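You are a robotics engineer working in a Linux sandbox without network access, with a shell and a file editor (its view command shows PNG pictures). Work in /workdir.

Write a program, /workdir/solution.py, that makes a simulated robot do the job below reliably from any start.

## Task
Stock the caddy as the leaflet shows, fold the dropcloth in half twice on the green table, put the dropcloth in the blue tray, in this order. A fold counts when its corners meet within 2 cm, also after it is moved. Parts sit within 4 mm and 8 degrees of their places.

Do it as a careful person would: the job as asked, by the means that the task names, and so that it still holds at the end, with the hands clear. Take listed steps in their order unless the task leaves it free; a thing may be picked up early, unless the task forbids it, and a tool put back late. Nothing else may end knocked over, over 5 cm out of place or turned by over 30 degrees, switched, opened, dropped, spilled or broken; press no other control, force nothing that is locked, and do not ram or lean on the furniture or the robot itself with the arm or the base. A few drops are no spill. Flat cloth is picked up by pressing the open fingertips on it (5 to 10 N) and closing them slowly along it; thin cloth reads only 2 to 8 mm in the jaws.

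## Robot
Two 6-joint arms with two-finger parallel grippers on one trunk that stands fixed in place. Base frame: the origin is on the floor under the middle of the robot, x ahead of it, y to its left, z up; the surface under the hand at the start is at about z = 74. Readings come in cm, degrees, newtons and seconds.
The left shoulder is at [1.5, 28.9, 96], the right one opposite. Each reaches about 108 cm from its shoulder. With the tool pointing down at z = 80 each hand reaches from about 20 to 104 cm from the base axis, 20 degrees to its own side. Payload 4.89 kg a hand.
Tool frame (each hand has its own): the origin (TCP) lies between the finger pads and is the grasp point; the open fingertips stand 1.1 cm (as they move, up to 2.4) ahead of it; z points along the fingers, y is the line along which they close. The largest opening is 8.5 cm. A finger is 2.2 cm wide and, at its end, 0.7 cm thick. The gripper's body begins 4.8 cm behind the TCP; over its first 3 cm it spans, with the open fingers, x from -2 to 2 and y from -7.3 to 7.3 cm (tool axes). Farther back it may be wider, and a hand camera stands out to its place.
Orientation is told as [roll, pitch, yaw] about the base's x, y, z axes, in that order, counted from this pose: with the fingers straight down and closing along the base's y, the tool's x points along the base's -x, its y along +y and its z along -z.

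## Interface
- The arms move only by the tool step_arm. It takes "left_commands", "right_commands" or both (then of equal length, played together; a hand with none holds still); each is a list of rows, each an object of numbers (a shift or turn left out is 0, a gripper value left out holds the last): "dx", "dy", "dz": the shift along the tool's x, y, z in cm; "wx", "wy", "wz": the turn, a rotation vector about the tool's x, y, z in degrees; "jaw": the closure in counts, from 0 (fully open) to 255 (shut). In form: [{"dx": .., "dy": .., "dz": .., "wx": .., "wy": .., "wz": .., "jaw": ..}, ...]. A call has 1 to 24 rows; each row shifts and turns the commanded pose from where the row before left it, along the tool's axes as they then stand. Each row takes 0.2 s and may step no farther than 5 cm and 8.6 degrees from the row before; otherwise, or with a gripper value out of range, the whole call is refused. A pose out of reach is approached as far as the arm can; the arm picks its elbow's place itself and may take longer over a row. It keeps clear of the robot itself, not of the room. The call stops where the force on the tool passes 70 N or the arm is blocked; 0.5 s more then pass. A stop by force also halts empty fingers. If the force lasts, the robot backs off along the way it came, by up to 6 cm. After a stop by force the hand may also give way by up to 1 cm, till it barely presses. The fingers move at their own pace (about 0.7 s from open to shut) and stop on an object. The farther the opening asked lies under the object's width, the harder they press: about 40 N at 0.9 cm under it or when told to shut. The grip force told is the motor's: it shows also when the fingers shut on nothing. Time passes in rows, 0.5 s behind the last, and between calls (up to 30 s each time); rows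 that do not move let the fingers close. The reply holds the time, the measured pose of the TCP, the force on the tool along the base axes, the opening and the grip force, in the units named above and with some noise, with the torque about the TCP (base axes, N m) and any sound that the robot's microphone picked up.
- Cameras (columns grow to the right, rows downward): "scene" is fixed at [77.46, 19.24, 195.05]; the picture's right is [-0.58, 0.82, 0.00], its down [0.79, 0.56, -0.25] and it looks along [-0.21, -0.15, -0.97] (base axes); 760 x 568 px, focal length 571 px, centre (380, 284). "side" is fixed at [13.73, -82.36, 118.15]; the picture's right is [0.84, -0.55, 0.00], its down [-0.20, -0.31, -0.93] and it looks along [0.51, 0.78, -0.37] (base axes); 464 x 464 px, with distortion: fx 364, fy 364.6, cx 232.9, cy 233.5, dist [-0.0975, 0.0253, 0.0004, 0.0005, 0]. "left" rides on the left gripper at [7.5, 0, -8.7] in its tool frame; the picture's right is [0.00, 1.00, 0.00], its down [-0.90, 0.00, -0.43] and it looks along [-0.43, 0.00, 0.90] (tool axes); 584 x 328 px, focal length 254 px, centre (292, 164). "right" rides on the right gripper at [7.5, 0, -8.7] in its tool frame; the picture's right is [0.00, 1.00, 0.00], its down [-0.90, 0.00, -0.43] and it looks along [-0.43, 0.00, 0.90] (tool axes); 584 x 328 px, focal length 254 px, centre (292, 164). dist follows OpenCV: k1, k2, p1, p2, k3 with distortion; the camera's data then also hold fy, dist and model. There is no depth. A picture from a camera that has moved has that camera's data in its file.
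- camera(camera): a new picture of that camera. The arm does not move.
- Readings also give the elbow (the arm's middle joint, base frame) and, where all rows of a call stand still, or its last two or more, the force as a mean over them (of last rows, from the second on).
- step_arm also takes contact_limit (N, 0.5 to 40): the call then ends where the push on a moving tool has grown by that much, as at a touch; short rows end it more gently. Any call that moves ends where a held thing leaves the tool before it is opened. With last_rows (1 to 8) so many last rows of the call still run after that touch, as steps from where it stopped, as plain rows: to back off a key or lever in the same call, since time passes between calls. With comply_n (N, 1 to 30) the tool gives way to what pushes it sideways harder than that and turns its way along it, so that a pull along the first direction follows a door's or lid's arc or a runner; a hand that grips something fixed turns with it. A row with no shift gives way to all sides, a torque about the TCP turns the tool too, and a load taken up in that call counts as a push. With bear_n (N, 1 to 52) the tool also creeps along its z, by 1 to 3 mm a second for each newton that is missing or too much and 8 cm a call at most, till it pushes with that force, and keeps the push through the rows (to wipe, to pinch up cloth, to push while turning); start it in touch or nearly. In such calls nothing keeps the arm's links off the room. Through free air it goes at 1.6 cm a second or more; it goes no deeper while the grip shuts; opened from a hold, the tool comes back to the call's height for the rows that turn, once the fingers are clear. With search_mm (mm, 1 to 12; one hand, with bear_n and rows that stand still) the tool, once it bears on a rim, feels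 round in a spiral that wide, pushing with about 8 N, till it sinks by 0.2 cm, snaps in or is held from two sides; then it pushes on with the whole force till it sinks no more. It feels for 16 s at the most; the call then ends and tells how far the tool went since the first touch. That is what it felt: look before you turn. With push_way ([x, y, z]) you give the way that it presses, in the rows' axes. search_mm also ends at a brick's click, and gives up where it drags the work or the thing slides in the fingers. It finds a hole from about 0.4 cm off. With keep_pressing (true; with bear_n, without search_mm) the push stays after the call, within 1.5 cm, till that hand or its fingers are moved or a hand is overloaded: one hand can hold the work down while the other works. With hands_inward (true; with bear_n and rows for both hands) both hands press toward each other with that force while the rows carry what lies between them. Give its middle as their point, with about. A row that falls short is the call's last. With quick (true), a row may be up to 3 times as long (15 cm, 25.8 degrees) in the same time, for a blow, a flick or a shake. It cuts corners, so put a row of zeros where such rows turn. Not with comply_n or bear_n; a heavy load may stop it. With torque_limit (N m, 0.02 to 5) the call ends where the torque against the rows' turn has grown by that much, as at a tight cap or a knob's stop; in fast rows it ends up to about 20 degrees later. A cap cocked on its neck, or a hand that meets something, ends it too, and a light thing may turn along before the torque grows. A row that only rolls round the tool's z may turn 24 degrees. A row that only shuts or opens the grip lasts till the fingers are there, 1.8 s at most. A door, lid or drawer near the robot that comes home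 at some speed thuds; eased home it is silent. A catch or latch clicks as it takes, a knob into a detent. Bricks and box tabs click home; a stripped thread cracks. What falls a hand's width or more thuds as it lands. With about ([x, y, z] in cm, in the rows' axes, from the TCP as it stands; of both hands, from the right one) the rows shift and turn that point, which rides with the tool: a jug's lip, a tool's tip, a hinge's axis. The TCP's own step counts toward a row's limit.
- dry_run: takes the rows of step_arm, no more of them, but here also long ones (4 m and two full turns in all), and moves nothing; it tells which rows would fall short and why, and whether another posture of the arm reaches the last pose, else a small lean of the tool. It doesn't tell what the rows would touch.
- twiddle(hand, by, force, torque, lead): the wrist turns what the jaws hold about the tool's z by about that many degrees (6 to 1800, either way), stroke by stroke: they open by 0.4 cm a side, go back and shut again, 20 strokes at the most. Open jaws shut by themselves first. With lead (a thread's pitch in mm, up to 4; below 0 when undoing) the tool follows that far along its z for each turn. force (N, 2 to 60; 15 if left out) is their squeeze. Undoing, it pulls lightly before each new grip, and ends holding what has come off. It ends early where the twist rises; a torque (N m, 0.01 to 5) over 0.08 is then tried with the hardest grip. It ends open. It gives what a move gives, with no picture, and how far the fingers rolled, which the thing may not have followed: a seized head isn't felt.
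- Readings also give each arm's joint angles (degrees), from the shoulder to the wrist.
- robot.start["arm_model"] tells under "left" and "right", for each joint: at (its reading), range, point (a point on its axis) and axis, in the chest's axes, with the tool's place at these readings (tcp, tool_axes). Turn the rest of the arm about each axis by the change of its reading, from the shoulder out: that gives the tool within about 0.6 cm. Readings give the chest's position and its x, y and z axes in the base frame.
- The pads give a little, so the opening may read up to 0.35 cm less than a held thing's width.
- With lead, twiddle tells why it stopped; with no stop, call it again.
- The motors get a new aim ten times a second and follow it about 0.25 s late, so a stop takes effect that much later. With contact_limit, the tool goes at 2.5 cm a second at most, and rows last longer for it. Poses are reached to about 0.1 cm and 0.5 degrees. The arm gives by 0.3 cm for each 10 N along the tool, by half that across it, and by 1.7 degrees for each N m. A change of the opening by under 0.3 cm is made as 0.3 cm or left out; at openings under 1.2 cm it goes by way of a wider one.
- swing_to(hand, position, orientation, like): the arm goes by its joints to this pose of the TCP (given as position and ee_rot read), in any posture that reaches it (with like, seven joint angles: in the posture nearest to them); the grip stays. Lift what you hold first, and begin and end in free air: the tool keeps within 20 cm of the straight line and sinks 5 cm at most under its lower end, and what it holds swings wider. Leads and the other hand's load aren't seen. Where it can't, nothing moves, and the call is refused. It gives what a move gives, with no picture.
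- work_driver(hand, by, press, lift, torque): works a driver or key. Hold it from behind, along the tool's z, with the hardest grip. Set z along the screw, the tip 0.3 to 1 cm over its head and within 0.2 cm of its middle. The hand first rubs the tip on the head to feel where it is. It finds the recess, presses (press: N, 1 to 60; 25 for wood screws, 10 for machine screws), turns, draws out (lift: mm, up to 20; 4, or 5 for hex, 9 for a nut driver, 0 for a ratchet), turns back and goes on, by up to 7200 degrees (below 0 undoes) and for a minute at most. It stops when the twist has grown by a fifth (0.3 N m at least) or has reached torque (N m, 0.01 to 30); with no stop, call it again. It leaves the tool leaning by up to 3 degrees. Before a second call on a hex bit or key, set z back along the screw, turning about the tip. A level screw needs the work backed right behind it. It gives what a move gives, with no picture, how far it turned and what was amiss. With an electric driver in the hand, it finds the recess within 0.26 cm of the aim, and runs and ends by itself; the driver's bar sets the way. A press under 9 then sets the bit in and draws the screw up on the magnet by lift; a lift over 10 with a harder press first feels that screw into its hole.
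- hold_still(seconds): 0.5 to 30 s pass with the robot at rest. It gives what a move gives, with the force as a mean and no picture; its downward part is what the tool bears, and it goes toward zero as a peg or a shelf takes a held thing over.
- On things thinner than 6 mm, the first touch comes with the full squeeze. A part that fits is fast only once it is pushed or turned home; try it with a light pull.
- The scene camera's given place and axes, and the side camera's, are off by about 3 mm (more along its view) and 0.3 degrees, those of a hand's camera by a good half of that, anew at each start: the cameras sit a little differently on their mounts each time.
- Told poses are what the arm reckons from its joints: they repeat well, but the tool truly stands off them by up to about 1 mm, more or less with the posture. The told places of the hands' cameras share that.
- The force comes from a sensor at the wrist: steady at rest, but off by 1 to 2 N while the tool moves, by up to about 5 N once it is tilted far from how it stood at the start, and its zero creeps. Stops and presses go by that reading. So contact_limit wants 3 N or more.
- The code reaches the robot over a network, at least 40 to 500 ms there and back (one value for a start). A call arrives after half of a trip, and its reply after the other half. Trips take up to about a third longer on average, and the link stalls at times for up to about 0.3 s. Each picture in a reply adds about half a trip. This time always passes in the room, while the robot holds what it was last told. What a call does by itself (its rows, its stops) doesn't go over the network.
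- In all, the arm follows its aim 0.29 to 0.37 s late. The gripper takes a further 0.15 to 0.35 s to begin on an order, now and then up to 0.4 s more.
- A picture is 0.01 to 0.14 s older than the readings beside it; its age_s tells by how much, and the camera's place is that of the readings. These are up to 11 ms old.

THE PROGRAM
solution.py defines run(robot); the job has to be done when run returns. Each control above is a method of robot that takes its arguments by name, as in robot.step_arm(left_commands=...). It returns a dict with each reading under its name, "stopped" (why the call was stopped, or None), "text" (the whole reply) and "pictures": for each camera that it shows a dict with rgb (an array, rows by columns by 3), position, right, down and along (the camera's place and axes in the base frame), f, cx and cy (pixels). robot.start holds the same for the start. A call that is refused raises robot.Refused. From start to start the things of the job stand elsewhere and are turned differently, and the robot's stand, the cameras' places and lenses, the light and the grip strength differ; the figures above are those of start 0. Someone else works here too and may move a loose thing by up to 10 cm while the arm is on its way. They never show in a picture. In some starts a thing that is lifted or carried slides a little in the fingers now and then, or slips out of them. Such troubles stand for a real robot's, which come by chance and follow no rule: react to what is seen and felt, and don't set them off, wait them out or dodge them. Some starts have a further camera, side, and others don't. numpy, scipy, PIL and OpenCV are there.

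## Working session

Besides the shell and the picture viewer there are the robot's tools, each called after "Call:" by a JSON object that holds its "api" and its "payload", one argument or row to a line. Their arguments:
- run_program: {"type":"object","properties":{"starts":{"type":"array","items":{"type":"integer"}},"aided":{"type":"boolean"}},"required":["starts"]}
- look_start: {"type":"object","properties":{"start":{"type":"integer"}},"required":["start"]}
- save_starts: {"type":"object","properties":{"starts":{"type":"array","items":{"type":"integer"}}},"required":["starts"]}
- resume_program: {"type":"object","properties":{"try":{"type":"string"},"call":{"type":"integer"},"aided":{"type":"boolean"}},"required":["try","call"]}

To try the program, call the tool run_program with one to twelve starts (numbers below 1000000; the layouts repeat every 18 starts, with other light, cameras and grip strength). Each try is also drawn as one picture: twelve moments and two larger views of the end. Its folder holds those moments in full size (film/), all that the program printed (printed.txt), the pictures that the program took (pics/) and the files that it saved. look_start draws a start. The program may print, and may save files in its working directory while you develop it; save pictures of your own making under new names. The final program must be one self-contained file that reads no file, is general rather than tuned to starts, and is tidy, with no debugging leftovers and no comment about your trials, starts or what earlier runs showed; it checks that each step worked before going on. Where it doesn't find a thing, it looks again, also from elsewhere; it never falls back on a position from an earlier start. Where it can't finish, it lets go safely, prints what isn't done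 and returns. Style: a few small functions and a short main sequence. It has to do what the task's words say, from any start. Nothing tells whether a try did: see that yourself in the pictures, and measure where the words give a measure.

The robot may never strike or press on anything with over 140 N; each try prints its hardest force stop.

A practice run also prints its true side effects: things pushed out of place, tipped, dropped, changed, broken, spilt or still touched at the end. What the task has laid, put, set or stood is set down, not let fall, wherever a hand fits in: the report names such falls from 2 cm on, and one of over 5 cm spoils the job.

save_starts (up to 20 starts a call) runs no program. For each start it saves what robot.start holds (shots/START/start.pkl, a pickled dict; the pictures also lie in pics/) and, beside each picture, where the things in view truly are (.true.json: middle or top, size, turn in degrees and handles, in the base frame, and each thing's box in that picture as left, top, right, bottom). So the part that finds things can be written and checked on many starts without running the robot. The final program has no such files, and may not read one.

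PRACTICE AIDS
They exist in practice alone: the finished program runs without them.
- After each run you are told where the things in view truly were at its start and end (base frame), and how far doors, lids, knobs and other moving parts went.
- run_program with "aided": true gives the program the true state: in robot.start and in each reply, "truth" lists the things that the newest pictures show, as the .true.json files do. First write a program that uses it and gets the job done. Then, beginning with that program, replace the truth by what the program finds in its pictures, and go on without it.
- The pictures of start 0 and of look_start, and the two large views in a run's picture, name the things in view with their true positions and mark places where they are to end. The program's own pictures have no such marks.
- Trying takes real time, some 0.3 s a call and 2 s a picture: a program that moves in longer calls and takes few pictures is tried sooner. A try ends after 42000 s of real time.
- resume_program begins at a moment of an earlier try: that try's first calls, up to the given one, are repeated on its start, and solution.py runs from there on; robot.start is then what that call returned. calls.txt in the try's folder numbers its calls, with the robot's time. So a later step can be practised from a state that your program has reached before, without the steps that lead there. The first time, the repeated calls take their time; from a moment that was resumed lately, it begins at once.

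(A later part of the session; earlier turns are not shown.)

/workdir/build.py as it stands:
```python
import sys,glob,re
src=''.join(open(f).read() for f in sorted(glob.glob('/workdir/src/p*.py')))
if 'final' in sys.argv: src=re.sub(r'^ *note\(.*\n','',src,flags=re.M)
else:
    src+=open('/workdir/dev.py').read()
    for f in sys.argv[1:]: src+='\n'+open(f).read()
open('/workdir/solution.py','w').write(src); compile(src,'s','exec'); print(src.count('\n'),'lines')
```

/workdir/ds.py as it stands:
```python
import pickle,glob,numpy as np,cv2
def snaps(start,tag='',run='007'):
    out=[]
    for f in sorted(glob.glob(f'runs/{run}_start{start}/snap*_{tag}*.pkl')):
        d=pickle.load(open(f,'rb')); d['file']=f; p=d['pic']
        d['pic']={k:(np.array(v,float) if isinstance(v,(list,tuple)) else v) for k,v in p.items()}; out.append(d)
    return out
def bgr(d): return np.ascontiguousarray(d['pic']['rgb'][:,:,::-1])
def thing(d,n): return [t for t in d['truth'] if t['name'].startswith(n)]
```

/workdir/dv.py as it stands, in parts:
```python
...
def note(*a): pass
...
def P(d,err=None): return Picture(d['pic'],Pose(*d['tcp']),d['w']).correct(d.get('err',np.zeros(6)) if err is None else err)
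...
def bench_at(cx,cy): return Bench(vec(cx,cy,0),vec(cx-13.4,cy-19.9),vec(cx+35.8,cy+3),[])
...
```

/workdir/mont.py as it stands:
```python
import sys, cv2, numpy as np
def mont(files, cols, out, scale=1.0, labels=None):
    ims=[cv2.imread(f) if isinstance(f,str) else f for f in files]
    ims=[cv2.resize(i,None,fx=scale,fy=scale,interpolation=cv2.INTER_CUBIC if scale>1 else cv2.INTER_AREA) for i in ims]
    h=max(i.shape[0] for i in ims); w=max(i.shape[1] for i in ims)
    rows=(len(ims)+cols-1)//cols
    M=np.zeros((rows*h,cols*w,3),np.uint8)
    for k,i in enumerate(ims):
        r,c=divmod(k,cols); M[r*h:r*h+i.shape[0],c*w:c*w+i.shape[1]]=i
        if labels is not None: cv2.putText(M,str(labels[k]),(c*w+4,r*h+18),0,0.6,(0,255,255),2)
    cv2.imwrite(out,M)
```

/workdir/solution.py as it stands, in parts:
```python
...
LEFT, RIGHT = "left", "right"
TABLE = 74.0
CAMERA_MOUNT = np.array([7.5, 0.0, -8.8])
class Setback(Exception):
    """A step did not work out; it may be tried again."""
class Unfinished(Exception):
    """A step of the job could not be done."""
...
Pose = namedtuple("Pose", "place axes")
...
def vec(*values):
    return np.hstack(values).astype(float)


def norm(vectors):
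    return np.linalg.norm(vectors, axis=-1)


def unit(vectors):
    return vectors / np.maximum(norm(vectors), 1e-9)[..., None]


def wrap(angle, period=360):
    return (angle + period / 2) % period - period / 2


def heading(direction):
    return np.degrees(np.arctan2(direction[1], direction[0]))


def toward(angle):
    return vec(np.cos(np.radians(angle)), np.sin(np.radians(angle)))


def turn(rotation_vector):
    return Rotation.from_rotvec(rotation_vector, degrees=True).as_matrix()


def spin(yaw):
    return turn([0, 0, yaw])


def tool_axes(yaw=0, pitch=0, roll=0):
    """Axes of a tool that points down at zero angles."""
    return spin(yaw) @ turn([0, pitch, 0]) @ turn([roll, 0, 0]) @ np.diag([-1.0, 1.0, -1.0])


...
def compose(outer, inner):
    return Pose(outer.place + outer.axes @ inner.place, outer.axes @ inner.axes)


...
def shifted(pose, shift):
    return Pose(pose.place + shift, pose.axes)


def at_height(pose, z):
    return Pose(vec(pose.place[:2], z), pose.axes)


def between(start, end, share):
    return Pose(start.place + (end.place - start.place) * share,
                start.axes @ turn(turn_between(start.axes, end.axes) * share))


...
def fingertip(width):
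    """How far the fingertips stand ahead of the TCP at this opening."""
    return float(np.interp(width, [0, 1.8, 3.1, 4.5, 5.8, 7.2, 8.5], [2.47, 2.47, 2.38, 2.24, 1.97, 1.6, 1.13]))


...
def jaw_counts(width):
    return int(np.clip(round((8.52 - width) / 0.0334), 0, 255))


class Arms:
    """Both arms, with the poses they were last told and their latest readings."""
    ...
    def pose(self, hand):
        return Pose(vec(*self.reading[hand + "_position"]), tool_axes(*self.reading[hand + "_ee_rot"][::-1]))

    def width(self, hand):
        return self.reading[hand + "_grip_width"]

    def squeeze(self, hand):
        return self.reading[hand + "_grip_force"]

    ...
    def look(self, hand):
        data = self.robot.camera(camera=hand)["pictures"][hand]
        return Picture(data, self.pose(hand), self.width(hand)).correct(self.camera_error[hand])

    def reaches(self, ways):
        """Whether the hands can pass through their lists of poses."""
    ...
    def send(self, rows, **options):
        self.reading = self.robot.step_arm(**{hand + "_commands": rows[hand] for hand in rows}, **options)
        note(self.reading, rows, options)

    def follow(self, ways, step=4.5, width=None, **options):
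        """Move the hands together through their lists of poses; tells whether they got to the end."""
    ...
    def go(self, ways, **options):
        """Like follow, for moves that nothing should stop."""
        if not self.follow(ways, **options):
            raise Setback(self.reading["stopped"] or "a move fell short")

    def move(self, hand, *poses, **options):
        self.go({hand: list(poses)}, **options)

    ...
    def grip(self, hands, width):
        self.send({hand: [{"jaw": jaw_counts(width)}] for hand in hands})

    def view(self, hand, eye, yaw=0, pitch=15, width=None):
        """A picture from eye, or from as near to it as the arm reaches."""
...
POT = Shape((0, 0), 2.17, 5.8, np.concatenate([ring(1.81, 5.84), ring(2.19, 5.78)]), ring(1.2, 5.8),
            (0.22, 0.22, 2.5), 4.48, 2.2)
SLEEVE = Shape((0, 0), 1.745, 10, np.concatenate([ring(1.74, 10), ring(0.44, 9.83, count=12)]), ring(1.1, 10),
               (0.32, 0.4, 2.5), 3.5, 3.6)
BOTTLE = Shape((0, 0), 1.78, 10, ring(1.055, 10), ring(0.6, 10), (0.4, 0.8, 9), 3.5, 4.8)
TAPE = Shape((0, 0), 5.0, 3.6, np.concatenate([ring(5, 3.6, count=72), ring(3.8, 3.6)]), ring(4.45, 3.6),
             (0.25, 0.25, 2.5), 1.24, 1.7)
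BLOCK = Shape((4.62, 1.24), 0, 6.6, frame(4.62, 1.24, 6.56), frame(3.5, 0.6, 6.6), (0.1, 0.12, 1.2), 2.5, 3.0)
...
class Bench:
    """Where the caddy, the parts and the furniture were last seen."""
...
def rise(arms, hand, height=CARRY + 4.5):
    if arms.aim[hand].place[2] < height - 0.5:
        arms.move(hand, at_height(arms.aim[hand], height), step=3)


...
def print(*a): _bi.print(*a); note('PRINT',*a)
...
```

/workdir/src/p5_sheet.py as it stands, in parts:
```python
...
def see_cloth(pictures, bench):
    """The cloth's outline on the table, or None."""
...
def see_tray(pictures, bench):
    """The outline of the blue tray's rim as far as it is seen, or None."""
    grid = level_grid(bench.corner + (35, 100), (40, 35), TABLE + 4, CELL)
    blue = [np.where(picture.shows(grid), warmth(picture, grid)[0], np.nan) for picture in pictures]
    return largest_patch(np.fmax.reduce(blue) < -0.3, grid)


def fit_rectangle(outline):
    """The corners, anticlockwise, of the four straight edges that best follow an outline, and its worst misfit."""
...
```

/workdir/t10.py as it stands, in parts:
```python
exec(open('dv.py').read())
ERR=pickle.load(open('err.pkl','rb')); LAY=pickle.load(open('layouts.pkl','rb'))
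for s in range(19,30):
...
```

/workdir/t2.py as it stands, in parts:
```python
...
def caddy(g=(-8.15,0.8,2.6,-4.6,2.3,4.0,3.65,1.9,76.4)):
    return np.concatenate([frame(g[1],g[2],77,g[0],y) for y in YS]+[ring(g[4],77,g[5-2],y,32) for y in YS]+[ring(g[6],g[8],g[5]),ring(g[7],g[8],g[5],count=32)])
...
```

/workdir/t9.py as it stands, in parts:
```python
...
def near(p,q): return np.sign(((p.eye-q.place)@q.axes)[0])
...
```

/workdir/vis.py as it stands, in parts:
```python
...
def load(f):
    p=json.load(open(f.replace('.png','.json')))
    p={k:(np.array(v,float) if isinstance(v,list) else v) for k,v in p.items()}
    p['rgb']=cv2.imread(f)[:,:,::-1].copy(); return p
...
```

View /workdir/v/a.png

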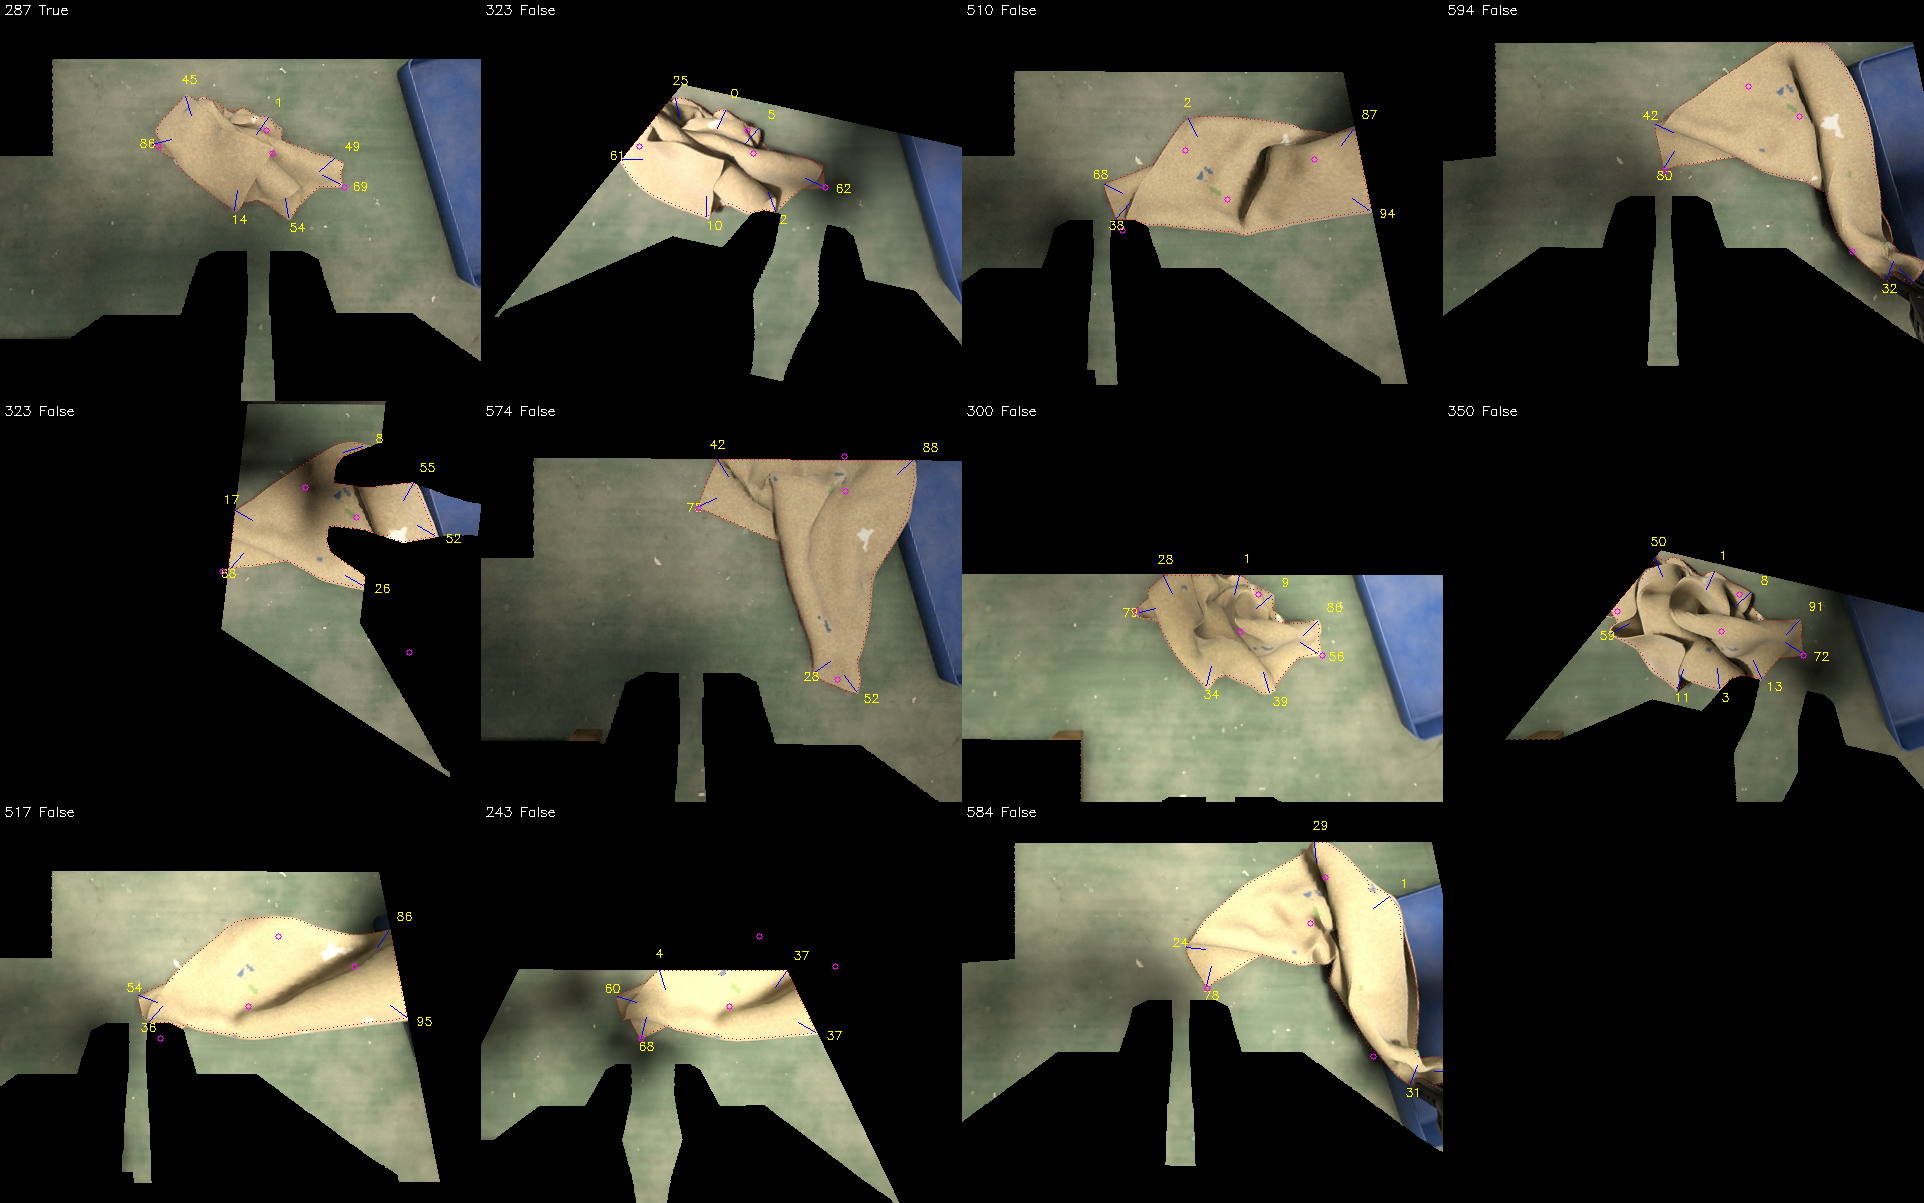

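```bash
cd /workdir; cat > src/p6_cloth.py <<'E'


# ---------------------------------------------------------------- handling the cloth

HANDS = (LEFT, RIGHT)
SIDE = {LEFT: 1, RIGHT: -1}
CLOTH_AREA = 1400
Pinch = namedtuple("Pinch", "xy inward axes opening")
V = dict(force=8, spread_w=5.0, fold_w=4.0, diagonal=False, tilt=0, iron=False, land=0.8)


def work_centre(bench):
    """The middle of the free table between the caddy, the leaflet's stand and the tray."""
    far_side = min(bench.tray[:, 1].min(), bench.caddy[1] + 68)
    return vec(np.clip(45, bench.corner[0] + 21.5, bench.corner[0] + 23.5), (bench.caddy[1] + 15 + far_side) / 2)


def first_in_reach(arms, plans):
    """The first of several plans, each the hands' lists of poses, that the arms can follow."""
    for plan in plans:
        if arms.reaches(plan):
            return plan
    raise Setback("no way to do it is in reach")


def look_down(arms, targets, height):
    """Pictures of the table around a target for each hand."""
    ways = {}
    for hand, xy in targets.items():
        rise(arms, hand)
        eyes = [(vec(xy - (height * np.tan(np.radians(13 - pitch)), 0), TABLE + height), tool_axes(0, pitch))
                for pitch in (15, 5, -5, -15, -25, -35)]
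        ways |= first_in_reach(arms, [{hand: [Pose(eye - axes @ CAMERA_MOUNT, axes)]} for eye, axes in eyes])
    arms.go(ways, width=1.5)
    return [arms.look(hand) for hand in targets]


def look_at_cloth(arms, bench):
    """The cloth's outline, from as many views as it takes to see all of it."""
    pictures, sheet = [], None
    for shift in ((0, 0), (-11, 0), (12, 0), (0, 14), (0, -14)):
        pictures += look_down(arms, {hand: work_centre(bench) + shift + (0, SIDE[hand] * 15) for hand in HANDS}, 50)
        sheet = see_cloth(pictures, bench)
        if sheet and sheet.whole:
            break
    if sheet is None:
        raise Setback("the cloth is not on the table")
    note("sheet", sheet.area, sheet.whole, fit_rectangle(sheet.outline)[1], [(tip.xy, tip.quality) for tip in sheet.tips])
    truth(arms)
    return sheet


def fingertips_at(xy, height, axes, opening=0.0):
    """The tool pose with the fingertips' lowest edge at this height over the table."""
    return Pose(vec(xy, TABLE + height + 1.1 * abs(axes[2, 0])) - axes[:, 2] * fingertip(opening), axes)


def closing_axes(direction, near, pitch=0):
    """Tool axes that close along a direction, with the yaw that is nearest to near."""
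    return tool_axes(near + wrap(heading(direction) - 90 - near, 180), pitch)


def approach(pinch):
    low = fingertips_at(pinch.xy, 0.2, pinch.axes, pinch.opening)
    return [shifted(low, (0, 0, 11) - 3 * low.axes[:, 2]), shifted(low, -3 * low.axes[:, 2]), shifted(low, -0.8 * low.axes[:, 2])]


def gathered(pinch):
    """Where the fingertips are once they have shut."""
    return pinch.xy + pinch.inward * pinch.opening / 2


def finger_rows(pinch, widths):
    """Rows that take the fingers through these openings while the inner fingertip stays where it is."""
    way = -np.sign(pinch.axes[:2, 1] @ pinch.inward) / 2
    return [{"dy": way * (after - before), "jaw": jaw_counts(after)} for before, after in zip(widths, widths[1:])]


def take_hold(arms, pinches):
    """Press the open fingertips on the cloth and gather it between them."""
    opening = next(iter(pinches.values())).opening
    arms.go({hand: approach(pinch)[:1] for hand, pinch in pinches.items()}, width=opening)
    arms.go({hand: approach(pinch)[1:] for hand, pinch in pinches.items()}, step=(3.5, 1.2))
    widths = [*np.linspace(opening, 1.4, int((opening - 1.4) / 0.4) + 1), 0]
    arms.send({hand: [{}] * 5 + finger_rows(pinch, widths) + [{}] * 3 for hand, pinch in pinches.items()}, bear_n=V["force"])
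    for hand in pinches:
        arms.aim[hand] = shifted(arms.pose(hand), 0.3 * arms.pose(hand).axes[:, 2])
    arms.go({hand: [shifted(arms.aim[hand], vec(pinch.inward, 2))] for hand, pinch in pinches.items()}, step=1)
    note("PINCH", [(hand[0], arms.width(hand), arms.squeeze(hand)) for hand in pinches])
    for hand in pinches: arms.look(hand)
    truth(arms)
    if min(arms.width(hand) for hand in pinches) < 0.06:
        raise Setback("the fingers did not get hold of the cloth")


def let_go_of_cloth(arms, hands, opening=4.0):
    arms.grip(hands, opening)
    arms.go({hand: [shifted(arms.aim[hand], (0, 0, 4)), shifted(arms.aim[hand], (0, 0, 14))] for hand in hands}, step=(1.5, 4))


def choose_tips(sheet):
    """The two tips, left and right, most likely to be the ends of one of the cloth's edges."""
    def promise(pair):
        distance = norm(pair[0].xy - pair[1].xy)
        return pair[0].quality + pair[1].quality + 1.5 * np.exp(-((distance - 37) / 11) ** 2) - 9 * (distance < 19)

    pairs = [(a, b) for a, b in product(sheet.tips, repeat=2) if a.xy[1] > b.xy[1]]
    return sorted(pairs, key=promise, reverse=True)


def plan_spread(arms, sheet):
    """Pinches at two tips, and the turn that brings the line between them parallel to the robot's front."""
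    opening = V["spread_w"]
    for pair in choose_tips(sheet)[:4]:
        for left, right in (pair, pair[::-1]):
            swing = wrap(90 - heading(left.xy - right.xy))
            for lean in (0, 20) * (abs(swing) < 115):
                pinches = {}
                for hand, tip in ((LEFT, left), (RIGHT, right)):
                    axes = closing_axes(tip.inward, -swing)
                    away = axes[:2, 0] @ unit(tip.xy - (0, SIDE[hand] * 42))
                    pinches[hand] = Pinch(tip.xy + tip.inward * (opening / 2 + 1.3), tip.inward,
                                          axes @ turn([0, lean * np.sign(away), 0]), opening)
                if arms.reaches({hand: approach(pinch) for hand, pinch in pinches.items()}):
                    note("SPREAD", left.xy, left.quality, right.xy, right.quality, swing, lean)
                    return pinches, swing
    raise Setback("no two tips of the cloth are in reach")


def held_apart(yaws, centre, distance, height, lean):
    """Poses of both hands, side by side, with their fingertips this far apart."""
    return {hand: fingertips_at(centre + (0, SIDE[hand] * distance / 2), height, turn([0, -lean, 0]) @ tool_axes(yaw))
            for hand, yaw in yaws.items()}


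def in_turn(*stages):
    return {hand: [stage[hand] for stage in stages] for hand in stages[0]}


def spread(arms, bench, sheet):
    """Lift the cloth by two tips, pull it taut and lay it down so that it trails behind the hands."""
    pinches, swing = plan_spread(arms, sheet)
    take_hold(arms, pinches)
    ends = [gathered(pinches[hand]) for hand in HANDS]
    middle, distance = np.mean(ends, axis=0), norm(ends[0] - ends[1]) - 1
    yaws = {hand: heading(pinch.axes[:, 1]) - 90 + swing for hand, pinch in pinches.items()}
    way = -np.sign((sheet.middle - middle) @ toward(-swing))
    centre = work_centre(bench)
    start = centre - (way * 17, 0)
    half_turned = {hand: Pose(vec(middle * 0.5 + centre * 0.5 + SIDE[hand] * distance / 2 * toward(90 - swing / 2), TABLE + 28),
                              tool_axes(yaws[hand] - swing / 2)) for hand in HANDS}
    lean = next(lean for lean in (0, 15, 30, 45) if lean == 45 or arms.reaches(in_turn(held_apart(yaws, start, distance, 42, lean))))
    arms.go(in_turn(half_turned, held_apart(yaws, start, distance, 42, lean)))
    arms.follow(in_turn(held_apart(yaws, start, 50, 42, lean)), step=0.3, contact_limit=3.5)
    distance = norm(arms.pose(LEFT).place - arms.pose(RIGHT).place) - 0.4
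    note("TAUT", distance, arms.width(LEFT), arms.width(RIGHT))
    truth(arms)
    if min(arms.width(hand) for hand in HANDS) < 0.06:
        raise Setback("the cloth slipped out of the fingers")
    span = np.clip(CLOTH_AREA / (distance + 7.5), 26, 40)
    first, last = centre - (way * (span / 2 + 1), 0), centre + (way * (span / 2 - 3.5), 0)
    lay = first_in_reach(arms, [in_turn(held_apart(yaws, first + (inset, 0), distance, span - 1.5, lean),
                                        held_apart(yaws, last - (way * 4, 0), distance, 3, end_lean),
                                        held_apart(yaws, last, distance, 0.8, end_lean))
                                for inset, end_lean in ((0, 0), (0, 15), (4, 0), (-4, 15), (-4, 30), (8, 0))])
    arms.go(lay, step=(3, 3, 1.5))
    for hand in HANDS: arms.look(hand)
    let_go_of_cloth(arms, HANDS)


def put_down(arms):
    """After a setback: lower whatever the hands hold to the table and let go of it."""
    holders = [hand for hand in HANDS if 0.06 <= arms.width(hand) < 1.2]
    if holders:
        arms.go({hand: [at_height(arms.aim[hand], min(TABLE + 8, arms.aim[hand].place[2]))] for hand in holders})
        let_go_of_cloth(arms, holders)


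def is_flat(sheet):
    return sheet.area > 0.9 * CLOTH_AREA and fit_rectangle(sheet.outline)[1] < 1.3


def spread_flat(arms, bench):
    for _ in range(6):
        sheet = look_at_cloth(arms, bench)
        if is_flat(sheet):
            return sheet
        try:
            spread(arms, bench, sheet)
        except Setback as setback:
            print(f"spreading the cloth: {setback}")
            put_down(arms)
    raise Unfinished("the cloth does not lie flat")


def fold_way(pinch, end, axes):
    """Poses that carry a pinched edge over to end without pulling at the half that stays."""
    start = gathered(pinch)
    length = norm(end - start)
    turned = lambda share: between(Pose(0, pinch.axes), Pose(0, axes), share).axes
    return [fingertips_at(start + (end - start) * share, height, turned(share))
            for share, height in ((0.35, 0.37 * length), (0.6, 0.37 * length), (0.97, 2.5), (1, V["land"]))]


def fold(arms, sheet, direction):
    """Fold the cloth in half by carrying one edge in about this direction onto the opposite one."""
    corners = fit_rectangle(sheet.outline)[0]
    corners = np.roll(corners, -np.argmin((corners + np.roll(corners, -1, 0)) @ direction), 0)
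    moves = [(corners[0], corners[3], corners[1]), (corners[1], corners[2], corners[0])]
    moves.sort(key=lambda move: -move[0] @ (1, 1))
    opening = V["fold_w"]
    narrow = norm(corners[0] - corners[1]) < 25
    leans = ((15, 15), (25, 25), (0, 25), (0, 35), (-12, 35)) if narrow else ((0, 0), (0, 15), (-15, 20), (-25, 30))
    for lean, hands in product(leans, (HANDS, HANDS[::-1])[:1 if narrow else 2]):
        pinches, ways = {}, {}
        for hand, (corner, target, neighbour), pitch in zip(hands, moves, lean):
            along, across = unit(target - corner), unit(neighbour - corner)
            depth = opening + 1.0
            if V["diagonal"] and not narrow:
                inward, outward = unit(along + across), unit(along - across)
                axes = closing_axes(inward, heading(across), 0)
                pinch = Pinch(corner + inward * (opening / 2 + 1.3), inward, axes @ turn([0, -pitch * np.sign(-axes[:2, 0] @ across), 0]), opening)
                end = target - outward * (opening + 1.3)
                end_axes = spin(wrap(heading(outward) - heading(inward))) @ pinch.axes
            else:
                axes = closing_axes(along, heading(across) if narrow else 0)
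                axes = axes @ turn([0, -pitch * np.sign(-axes[:2, 0] @ across), 0])
                pinch = Pinch(corner + along * (depth - opening / 2) + across * 1.7, along, axes, opening)
                end = target - along * depth + across * 1.7
                end_axes = turn(vec(-along[1], along[0], 0) * V["tilt"]) @ axes
            pinches[hand], ways[hand] = pinch, fold_way(pinch, end, end_axes)
        if arms.reaches({hand: approach(pinches[hand]) + ways[hand] for hand in hands}):
            break
    else:
        raise Setback("the fold is out of reach")
    note("FOLD", corners, hands, lean)
    take_hold(arms, pinches)
    arms.go(ways, step=(2.5, 2.5, 2, 1))
    for hand in HANDS: arms.look(hand)
    truth(arms)
    let_go_of_cloth(arms, HANDS, opening)


def carry_to_tray(arms, bench, sheet):
    """Lift the folded cloth by its four corners and lay it in the tray."""
    corners = fit_rectangle(sheet.outline)[0]
    corner = corners[np.argmax(corners @ (-1, 1))]
    inward = unit(sheet.middle - corner)
    opening = V["carry_w"]
    pinch = Pinch(corner + inward * (opening / 2 + 2.2), inward, closing_axes(inward, 0), opening)
    arms.move(RIGHT, Pose(vec(bench.caddy[:2] + (5, 0), 105), tool_axes()))
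    take_hold(arms, {LEFT: pinch})
    tray = np.mean(cv2.boxPoints(cv2.minAreaRect(bench.tray.astype(np.float32))), axis=0)
    end = tray + (gathered(pinch) - sheet.middle)
    arms.move(LEFT, fingertips_at(gathered(pinch) + inward * 10, 16, pinch.axes), fingertips_at(gathered(pinch) + inward * 12, 31, pinch.axes),
              fingertips_at(end + inward * 23, 31, pinch.axes), step=3)
    truth(arms)
    arms.move(LEFT, fingertips_at(end + inward * 23, 24, pinch.axes), fingertips_at(end + inward * 2, 4, pinch.axes),
              fingertips_at(end, 1.5, pinch.axes), step=2)
    truth(arms)
    let_go_of_cloth(arms, [LEFT])
E
cat > xc.py <<'E'
import os as _os, re as _re
START=int(_re.findall(r'start(\d+)',_os.getcwd())[-1]) if 'start' in _os.getcwd() else 0
def begin(robot):
    if 'left_position' not in robot.start: robot.start=robot.hold_still(seconds=0.5)
    return Arms(robot)
def truth(arms,tag=''):
    for t in getattr(arms,'truth',None) or []:
        if t['name']=='dropcloth':
            c=np.array(t['own_corners']); note('CLOTH',tag,c.tolist(),t['lies_open'],t['top_z'],'sides',norm(c-np.roll(c,-1,0)),'diag',norm(c[:2]-c[2:]),{k:v for k,v in t.items() if k not in('name','centre','corners','own_corners','lies_open','top_z','box')}); return c
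def aided_bench(arms):
    T=arms.robot.start.get('truth',[])+arms.robot.camera(camera='scene')['truth']
    for t in T:
        if t['name']=='paint caddy': cx,cy=t['centre'][:2]; break
        if t['name']=='green table': cx,cy=vec(*t['top'][:2])-(21.5,43); break
    return Bench(vec(cx,cy,0),vec(cx-13.4,cy-19.9),vec(cx+35.8,cy+3),[])
def clear_parts(arms,bench):
    arms.move(LEFT, Pose(vec(45, 45, 108), tool_axes()))
    arms.view(RIGHT,vec(bench.caddy[:2]+(15,12),TABLE+42),0,10,1.5)
    shapes={'sanding':BLOCK,'painter':TAPE,'wall':BOTTLE,'mini':SLEEVE,'sage':POT,'brick':POT,'slate':POT,'trim':POT}
    for _ in range(9):
        T=[t for t in arms.truth if t['name'].split()[0] in shapes and t['centre'][2]>74 and t['centre'][1]>bench.caddy[1]+6 and t['centre'][0]<bench.shelf[0]-1.5 and t['centre'][0]>bench.caddy[0]-10]
        if not T: break
        t=max(T,key=lambda t:t['centre'][1]); s=shapes[t['name'].split()[0]]
        p=vec(*t['centre'][:2],TABLE+s.height-s.depth+2.3)-((0,4.38,0) if s is TAPE else 0); A=tool_axes(wrap(t['yaw']+90,180) if s is BLOCK else 0)
        try:
            arms.move(RIGHT,Pose(vec(p[:2],92),A),Pose(p,A),width=s.width+2,step=(4.8,3)); arms.grip([RIGHT],s.width-0.8)
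            arms.follow({RIGHT:[Pose(vec(p[:2],98),A),Pose(vec(bench.caddy[0]+12,bench.corner[1]-12,98),A)]},step=4.8); arms.grip([RIGHT],8)
        except Setback as e: note('clear',e); rise(arms,RIGHT)
        arms.view(RIGHT,vec(bench.caddy[:2]+(15,12),TABLE+42),0,10,1.5)
def find_tray(arms,bench):
    pics=look_down(arms,{LEFT:bench.corner+(28,100)},42)
    bench.tray=see_tray(pics,bench); note('tray',cv2.minAreaRect(bench.tray.astype(np.float32)),[t for t in arms.truth if t['name']=='blue tray'][:1])
def tr(arms,tag=''):
    arms.truth=arms.robot.camera(camera='scene')['truth']; return truth(arms,tag)
E
cat > x2.py <<'E'
def run(robot):
    arms=begin(robot); bench=aided_bench(arms); k=START%6
    V.update([dict(),dict(fold_w=5.5,spread_w=6),dict(diagonal=True,fold_w=4.5),dict(tilt=30,spread_w=4),dict(force=12,fold_w=3.2),dict(diagonal=True,fold_w=6,force=6)][k]); V['carry_w']=(5,7)[START//6%2]
    note('V',V)
    clear_parts(arms,bench); find_tray(arms,bench)
    sheet=spread_flat(arms,bench)
    for d in ((0,1),(-1,0)):
        for attempt in range(3):
            try: fold(arms,sheet,vec(*d)); break
            except Setback as e: print('fold',e); put_down(arms); sheet=look_at_cloth(arms,bench)
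        sheet=look_at_cloth(arms,bench)
    carry_to_tray(arms,bench,sheet)
    look_down(arms,{LEFT:bench.tray.mean(0)},35); truth(arms,'END')
E
sed -i 's/    note("TAUT", distance, arms.width(LEFT), arms.width(RIGHT))\n    truth(arms)/XX/' src/p6_cloth.py
python3 - <<'E'
s=open('/workdir/src/p6_cloth.py').read()
s=s.replace('arms.width(RIGHT))\n    truth(arms)','arms.width(RIGHT))\n    tr(arms, "taut")')
s=s.replace('step=3)\n    truth(arms)','step=3)\n    tr(arms, "carried")').replace('step=2)\n    truth(arms)','step=2)\n    tr(arms, "in tray")')
open('/workdir/src/p6_cloth.py','w').write(s)
E
python3 build.py xc.py x2.py; python3 -m pyflakes solution.py 2>/dev/null | head
cat > t17.py <<'E'
exec(open('dv.py').read())
def truth(*a): pass
tr=truth
class Fake:
    class Refused(Exception): pass
    def __init__(s):
        s.P={LEFT:Pose(vec(45,45,108),tool_axes()),RIGHT:Pose(vec(45,-30,108),tool_axes())}; s.w={LEFT:8.5,RIGHT:8.5}; s.start=s.read(); s.log=[]
    def read(s):
        r={'stopped':None}
        for h,p in s.P.items():
            r[h+'_position']=p.place; r[h+'_ee_rot']=Rotation.from_matrix(p.axes@np.diag([-1.,1,-1])).as_euler('xyz',degrees=True); r[h+'_ft_force']=[0,0,0]; r[h+'_grip_width']=max(s.w[h],0.3); r[h+'_grip_force']=30
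        return r
    def dry_run(s,**k): return {'text':'ok'}
    def camera(s,camera): return {'pictures':{camera:S[0]['pic']}}
    def step_arm(s,**k):
        for h in HANDS:
            for row in k.get(h+'_commands',[]):
                d=vec(*[row.get(n,0) for n in('dx','dy','dz')]); w=vec(*[row.get(n,0) for n in('wx','wy','wz')]); assert norm(d)<5 and norm(w)<8.6
                s.P[h]=compose(s.P[h],Pose(d,turn(w)))
                if 'jaw' in row: s.w[h]=8.52-0.0334*row['jaw']
            assert len(k.get(h+'_commands',[]))<=24
        r=s.read(); print(*[(np.round(r[h+'_position'],1).tolist(),np.round(r[h+'_ee_rot']).tolist()) for h in HANDS],[x for x in k if 'comm' not in x]); return r
S=snaps(25,'',run='011'); b=bench_at(39,-33); b.tray=see_tray([P(S[0])],b); print(work_centre(b))
sh=see_cloth([P(S[0])],b); arms=Arms(Fake()); spread(arms,b,sh)
def rect(x0,x1,y0,y1):
    o=np.concatenate([np.linspace(a,c,150,endpoint=False) for a,c in (((x0,y0),(x1,y0)),((x1,y0),(x1,y1)),((x1,y1),(x0,y1)),((x0,y1),(x0,y0)))]); return Sheet(o,(x1-x0)*(y1-y0),o.mean(0),[],True)
print(fit_rectangle(rect(30,65,-15,25).outline))
V['diagonal']=True; print('fold1'); fold(arms,rect(30,65,-15,25),vec(0,1)); V['tilt']=30; print('fold2'); fold(arms,rect(30,65,5,25),vec(-1,0)); V['carry_w']=5; print('carry'); carry_to_tray(arms,b,rect(30,47,5,25))
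E
python3 t17.py
```

```text
1392 lines
[47.1   6.65]Traceback (most recent call last):
  File "/workdir/t17.py", line 24, in <module>
    sh=see_cloth([P(S[0])],b); arms=Arms(Fake()); spread(arms,b,sh)
                                                  ~~~~~~^^^^^^^^^^^
  File "/workdir/src/p6_cloth.py", line 142, in spread
    pinches, swing = plan_spread(arms, sheet)
                     ~~~~~~~~~~~^^^^^^^^^^^^^
  File "/workdir/src/p6_cloth.py", line 117, in plan_spread
    for lean in (0, 20) * (abs(swing) < 115):
                ~~~~~~~~^~~~~~~~~~~~~~~~~~~~
TypeError: can't multiply sequence by non-int of type 'numpy.bool'
```

```bash
cd /workdir; sed -i 's/for lean in (0, 20) \* (abs(swing) < 115):/for lean in (0, 20) if abs(swing) < 115 else ():/' src/p6_cloth.py; python3 t17.py; python3 build.py xc.py x2.py
```

```text
[47.1   6.65]
([51.5, 20.8, 90.3], [0.0, 0.0, -28.0]) ([46.4, -0.4, 90.3], [0.0, 0.0, 13.0]) []
([51.5, 20.8, 77.1], [0.0, 0.0, -28.0]) ([46.4, -0.4, 77.1], [0.0, 0.0, 13.0]) []
([50.4, 18.6, 77.1], [0.0, 0.0, -28.0]) ([45.8, 2.1, 77.1], [0.0, 0.0, 13.0]) ['bear_n']
([49.9, 17.7, 79.1], [0.0, 0.0, -28.0]) ([45.6, 3.1, 79.1], [0.0, 0.0, 13.0]) []
([64.1, 14.7, 118.5], [0.0, 0.0, -16.0]) ([64.1, -1.4, 118.5], [0.0, 0.0, 25.0]) []
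([64.1, 21.8, 118.5], [0.0, 0.0, -16.0]) ([64.1, -8.5, 118.5], [0.0, 0.0, 25.0]) ['contact_limit']
([64.1, 29.0, 118.5], [0.0, 0.0, -16.0]) ([64.1, -15.7, 118.5], [0.0, 0.0, 25.0]) ['contact_limit']
([64.1, 31.7, 118.5], [0.0, 0.0, -16.0]) ([64.1, -18.3, 118.5], [0.0, 0.0, 25.0]) ['contact_limit']
([37.6, 31.5, 77.3], [0.0, 0.0, -16.0]) ([37.6, -18.1, 77.3], [0.0, 0.0, 25.0]) []
([37.6, 31.5, 77.3], [0.0, 0.0, -16.0]) ([37.6, -18.1, 77.3], [0.0, 0.0, 25.0]) []
([37.6, 31.5, 91.3], [0.0, 0.0, -16.0]) ([37.6, -18.1, 91.3], [0.0, 0.0, 25.0]) []
(array([[ 30., -15.],
       [ 65., -15.],
       [ 65.,  25.],
       [ 30.,  25.]], dtype=float32), np.float64(1.8946329750709345e-06))
fold1
([62.7, -12.7, 90.5], [0.0, 0.0, -135.0]) ([32.3, -12.7, 90.5], [0.0, 0.0, -45.0]) []
([62.7, -12.7, 77.3], [0.0, 0.0, -135.0]) ([32.3, -12.7, 77.3], [0.0, 0.0, -45.0]) []
([61.3, -11.3, 77.3], [0.0, 0.0, -135.0]) ([33.7, -11.3, 77.3], [0.0, 0.0, -45.0]) ['bear_n']
([60.5, -10.5, 79.3], [0.0, 0.0, -135.0]) ([34.5, -10.5, 79.3], [0.0, 0.0, -45.0]) []
([61.3, 21.3, 77.3], [0.0, 0.0, 135.0]) ([33.7, 21.3, 77.3], [0.0, 0.0, 45.0]) []
([61.3, 21.3, 77.3], [0.0, 0.0, 135.0]) ([33.7, 21.3, 77.3], [0.0, 0.0, 45.0]) []
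([61.3, 21.3, 91.3], [0.0, 0.0, 135.0]) ([33.7, 21.3, 91.3], [0.0, 0.0, 45.0]) []
fold2
([62.0, 24.7, 90.6], [0.0, -15.0, -90.0]) ([62.0, 5.3, 90.6], [0.0, -15.0, 90.0]) []
([62.0, 24.1, 77.5], [0.0, -15.0, -90.0]) ([62.0, 5.9, 77.5], [0.0, -15.0, 90.0]) []
([60.0, 24.1, 77.5], [0.0, -15.0, -90.0]) ([60.0, 5.9, 77.5], [0.0, -15.0, 90.0]) ['bear_n']
([59.0, 24.1, 79.5], [0.0, -15.0, -90.0]) ([59.0, 5.9, 79.5], [0.0, -15.0, 90.0]) []
([33.8, 23.9, 77.1], [31.0, -13.0, -98.0]) ([33.8, 6.1, 77.1], [-31.0, -13.0, 98.0]) []
([33.8, 23.9, 77.1], [31.0, -13.0, -98.0]) ([33.8, 6.1, 77.1], [-31.0, -13.0, 98.0]) []
([33.8, 23.9, 91.1], [31.0, -13.0, -98.0]) ([33.8, 6.1, 91.1], [-31.0, -13.0, 98.0]) []
carry
([33.8, 23.9, 91.1], [31.0, -13.0, -98.0]) ([44.0, -33.0, 105.0], [0.0, 0.0, -0.0]) []
([33.0, 21.4, 90.3], [-0.0, 0.0, 40.0]) ([44.0, -33.0, 105.0], [0.0, 0.0, -0.0]) []
([33.0, 21.4, 77.1], [-0.0, 0.0, 40.0]) ([44.0, -33.0, 105.0], [0.0, 0.0, -0.0]) []
([34.7, 19.5, 77.1], [-0.0, 0.0, 40.0]) ([44.0, -33.0, 105.0], [0.0, 0.0, -0.0]) ['bear_n']
([35.3, 18.8, 79.1], [-0.0, 0.0, 40.0]) ([44.0, -33.0, 105.0], [0.0, 0.0, -0.0]) []
([60.4, 33.3, 107.5], [0.0, 0.0, 40.0]) ([44.0, -33.0, 105.0], [0.0, 0.0, -0.0]) []
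([45.5, 50.8, 78.0], [0.0, 0.0, 40.0]) ([44.0, -33.0, 105.0], [0.0, 0.0, -0.0]) []
([45.5, 50.8, 78.0], [0.0, 0.0, 40.0]) ([44.0, -33.0, 105.0], [0.0, 0.0, -0.0]) []
([45.5, 50.8, 92.0], [0.0, 0.0, 40.0]) ([44.0, -33.0, 105.0], [0.0, 0.0, -0.0]) []
1392 lines
```

```bash
cd /workdir; python3 - <<'E'
s=open('/workdir/src/p6_cloth.py').read()
s=s.replace("axes = closing_axes(inward, heading(across), 0)","axes = closing_axes(inward, 0)")
s=s.replace("leans = ((15, 15), (25, 25),","leans = ((0, 0), (15, 15), (25, 25),")
s=s.replace("across * 1.7","across * (1.7 + 0.8 * np.sign(pitch))")
open('/workdir/src/p6_cloth.py','w').write(s)
import pickle
L=pickle.load(open('layouts.pkl','rb'))
K={}
for k,(c,T) in sorted(L.items()):
    K[k]=[t for t in T if t['name']=='dropcloth'][0]['own_corners'][3][:2]
s=open('xc.py').read()
s=s[s.index('def begin'):]
s='KEYS=%r\n'%[K[k] for k in range(18)]+'''def layout_of(arms):
    c=truth_cloth(arms); return int(norm(np.array(KEYS)-c[3][:2]).argmin())
def truth_cloth(arms):
    T=arms.robot.start.get('truth',[])+arms.robot.camera(camera='scene')['truth']
    return [t for t in T if t['name']=='dropcloth'][0]['own_corners']
'''+s
open('xc.py','w').write(s)
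s=open('x2.py').read()
s=s.replace("k=START%6","START=layout_of(arms); k=START%6")
open('x2.py','w').write(s)
E
python3 t17.py >/dev/null; python3 build.py xc.py x2.py
```

```text
1396 lines
```

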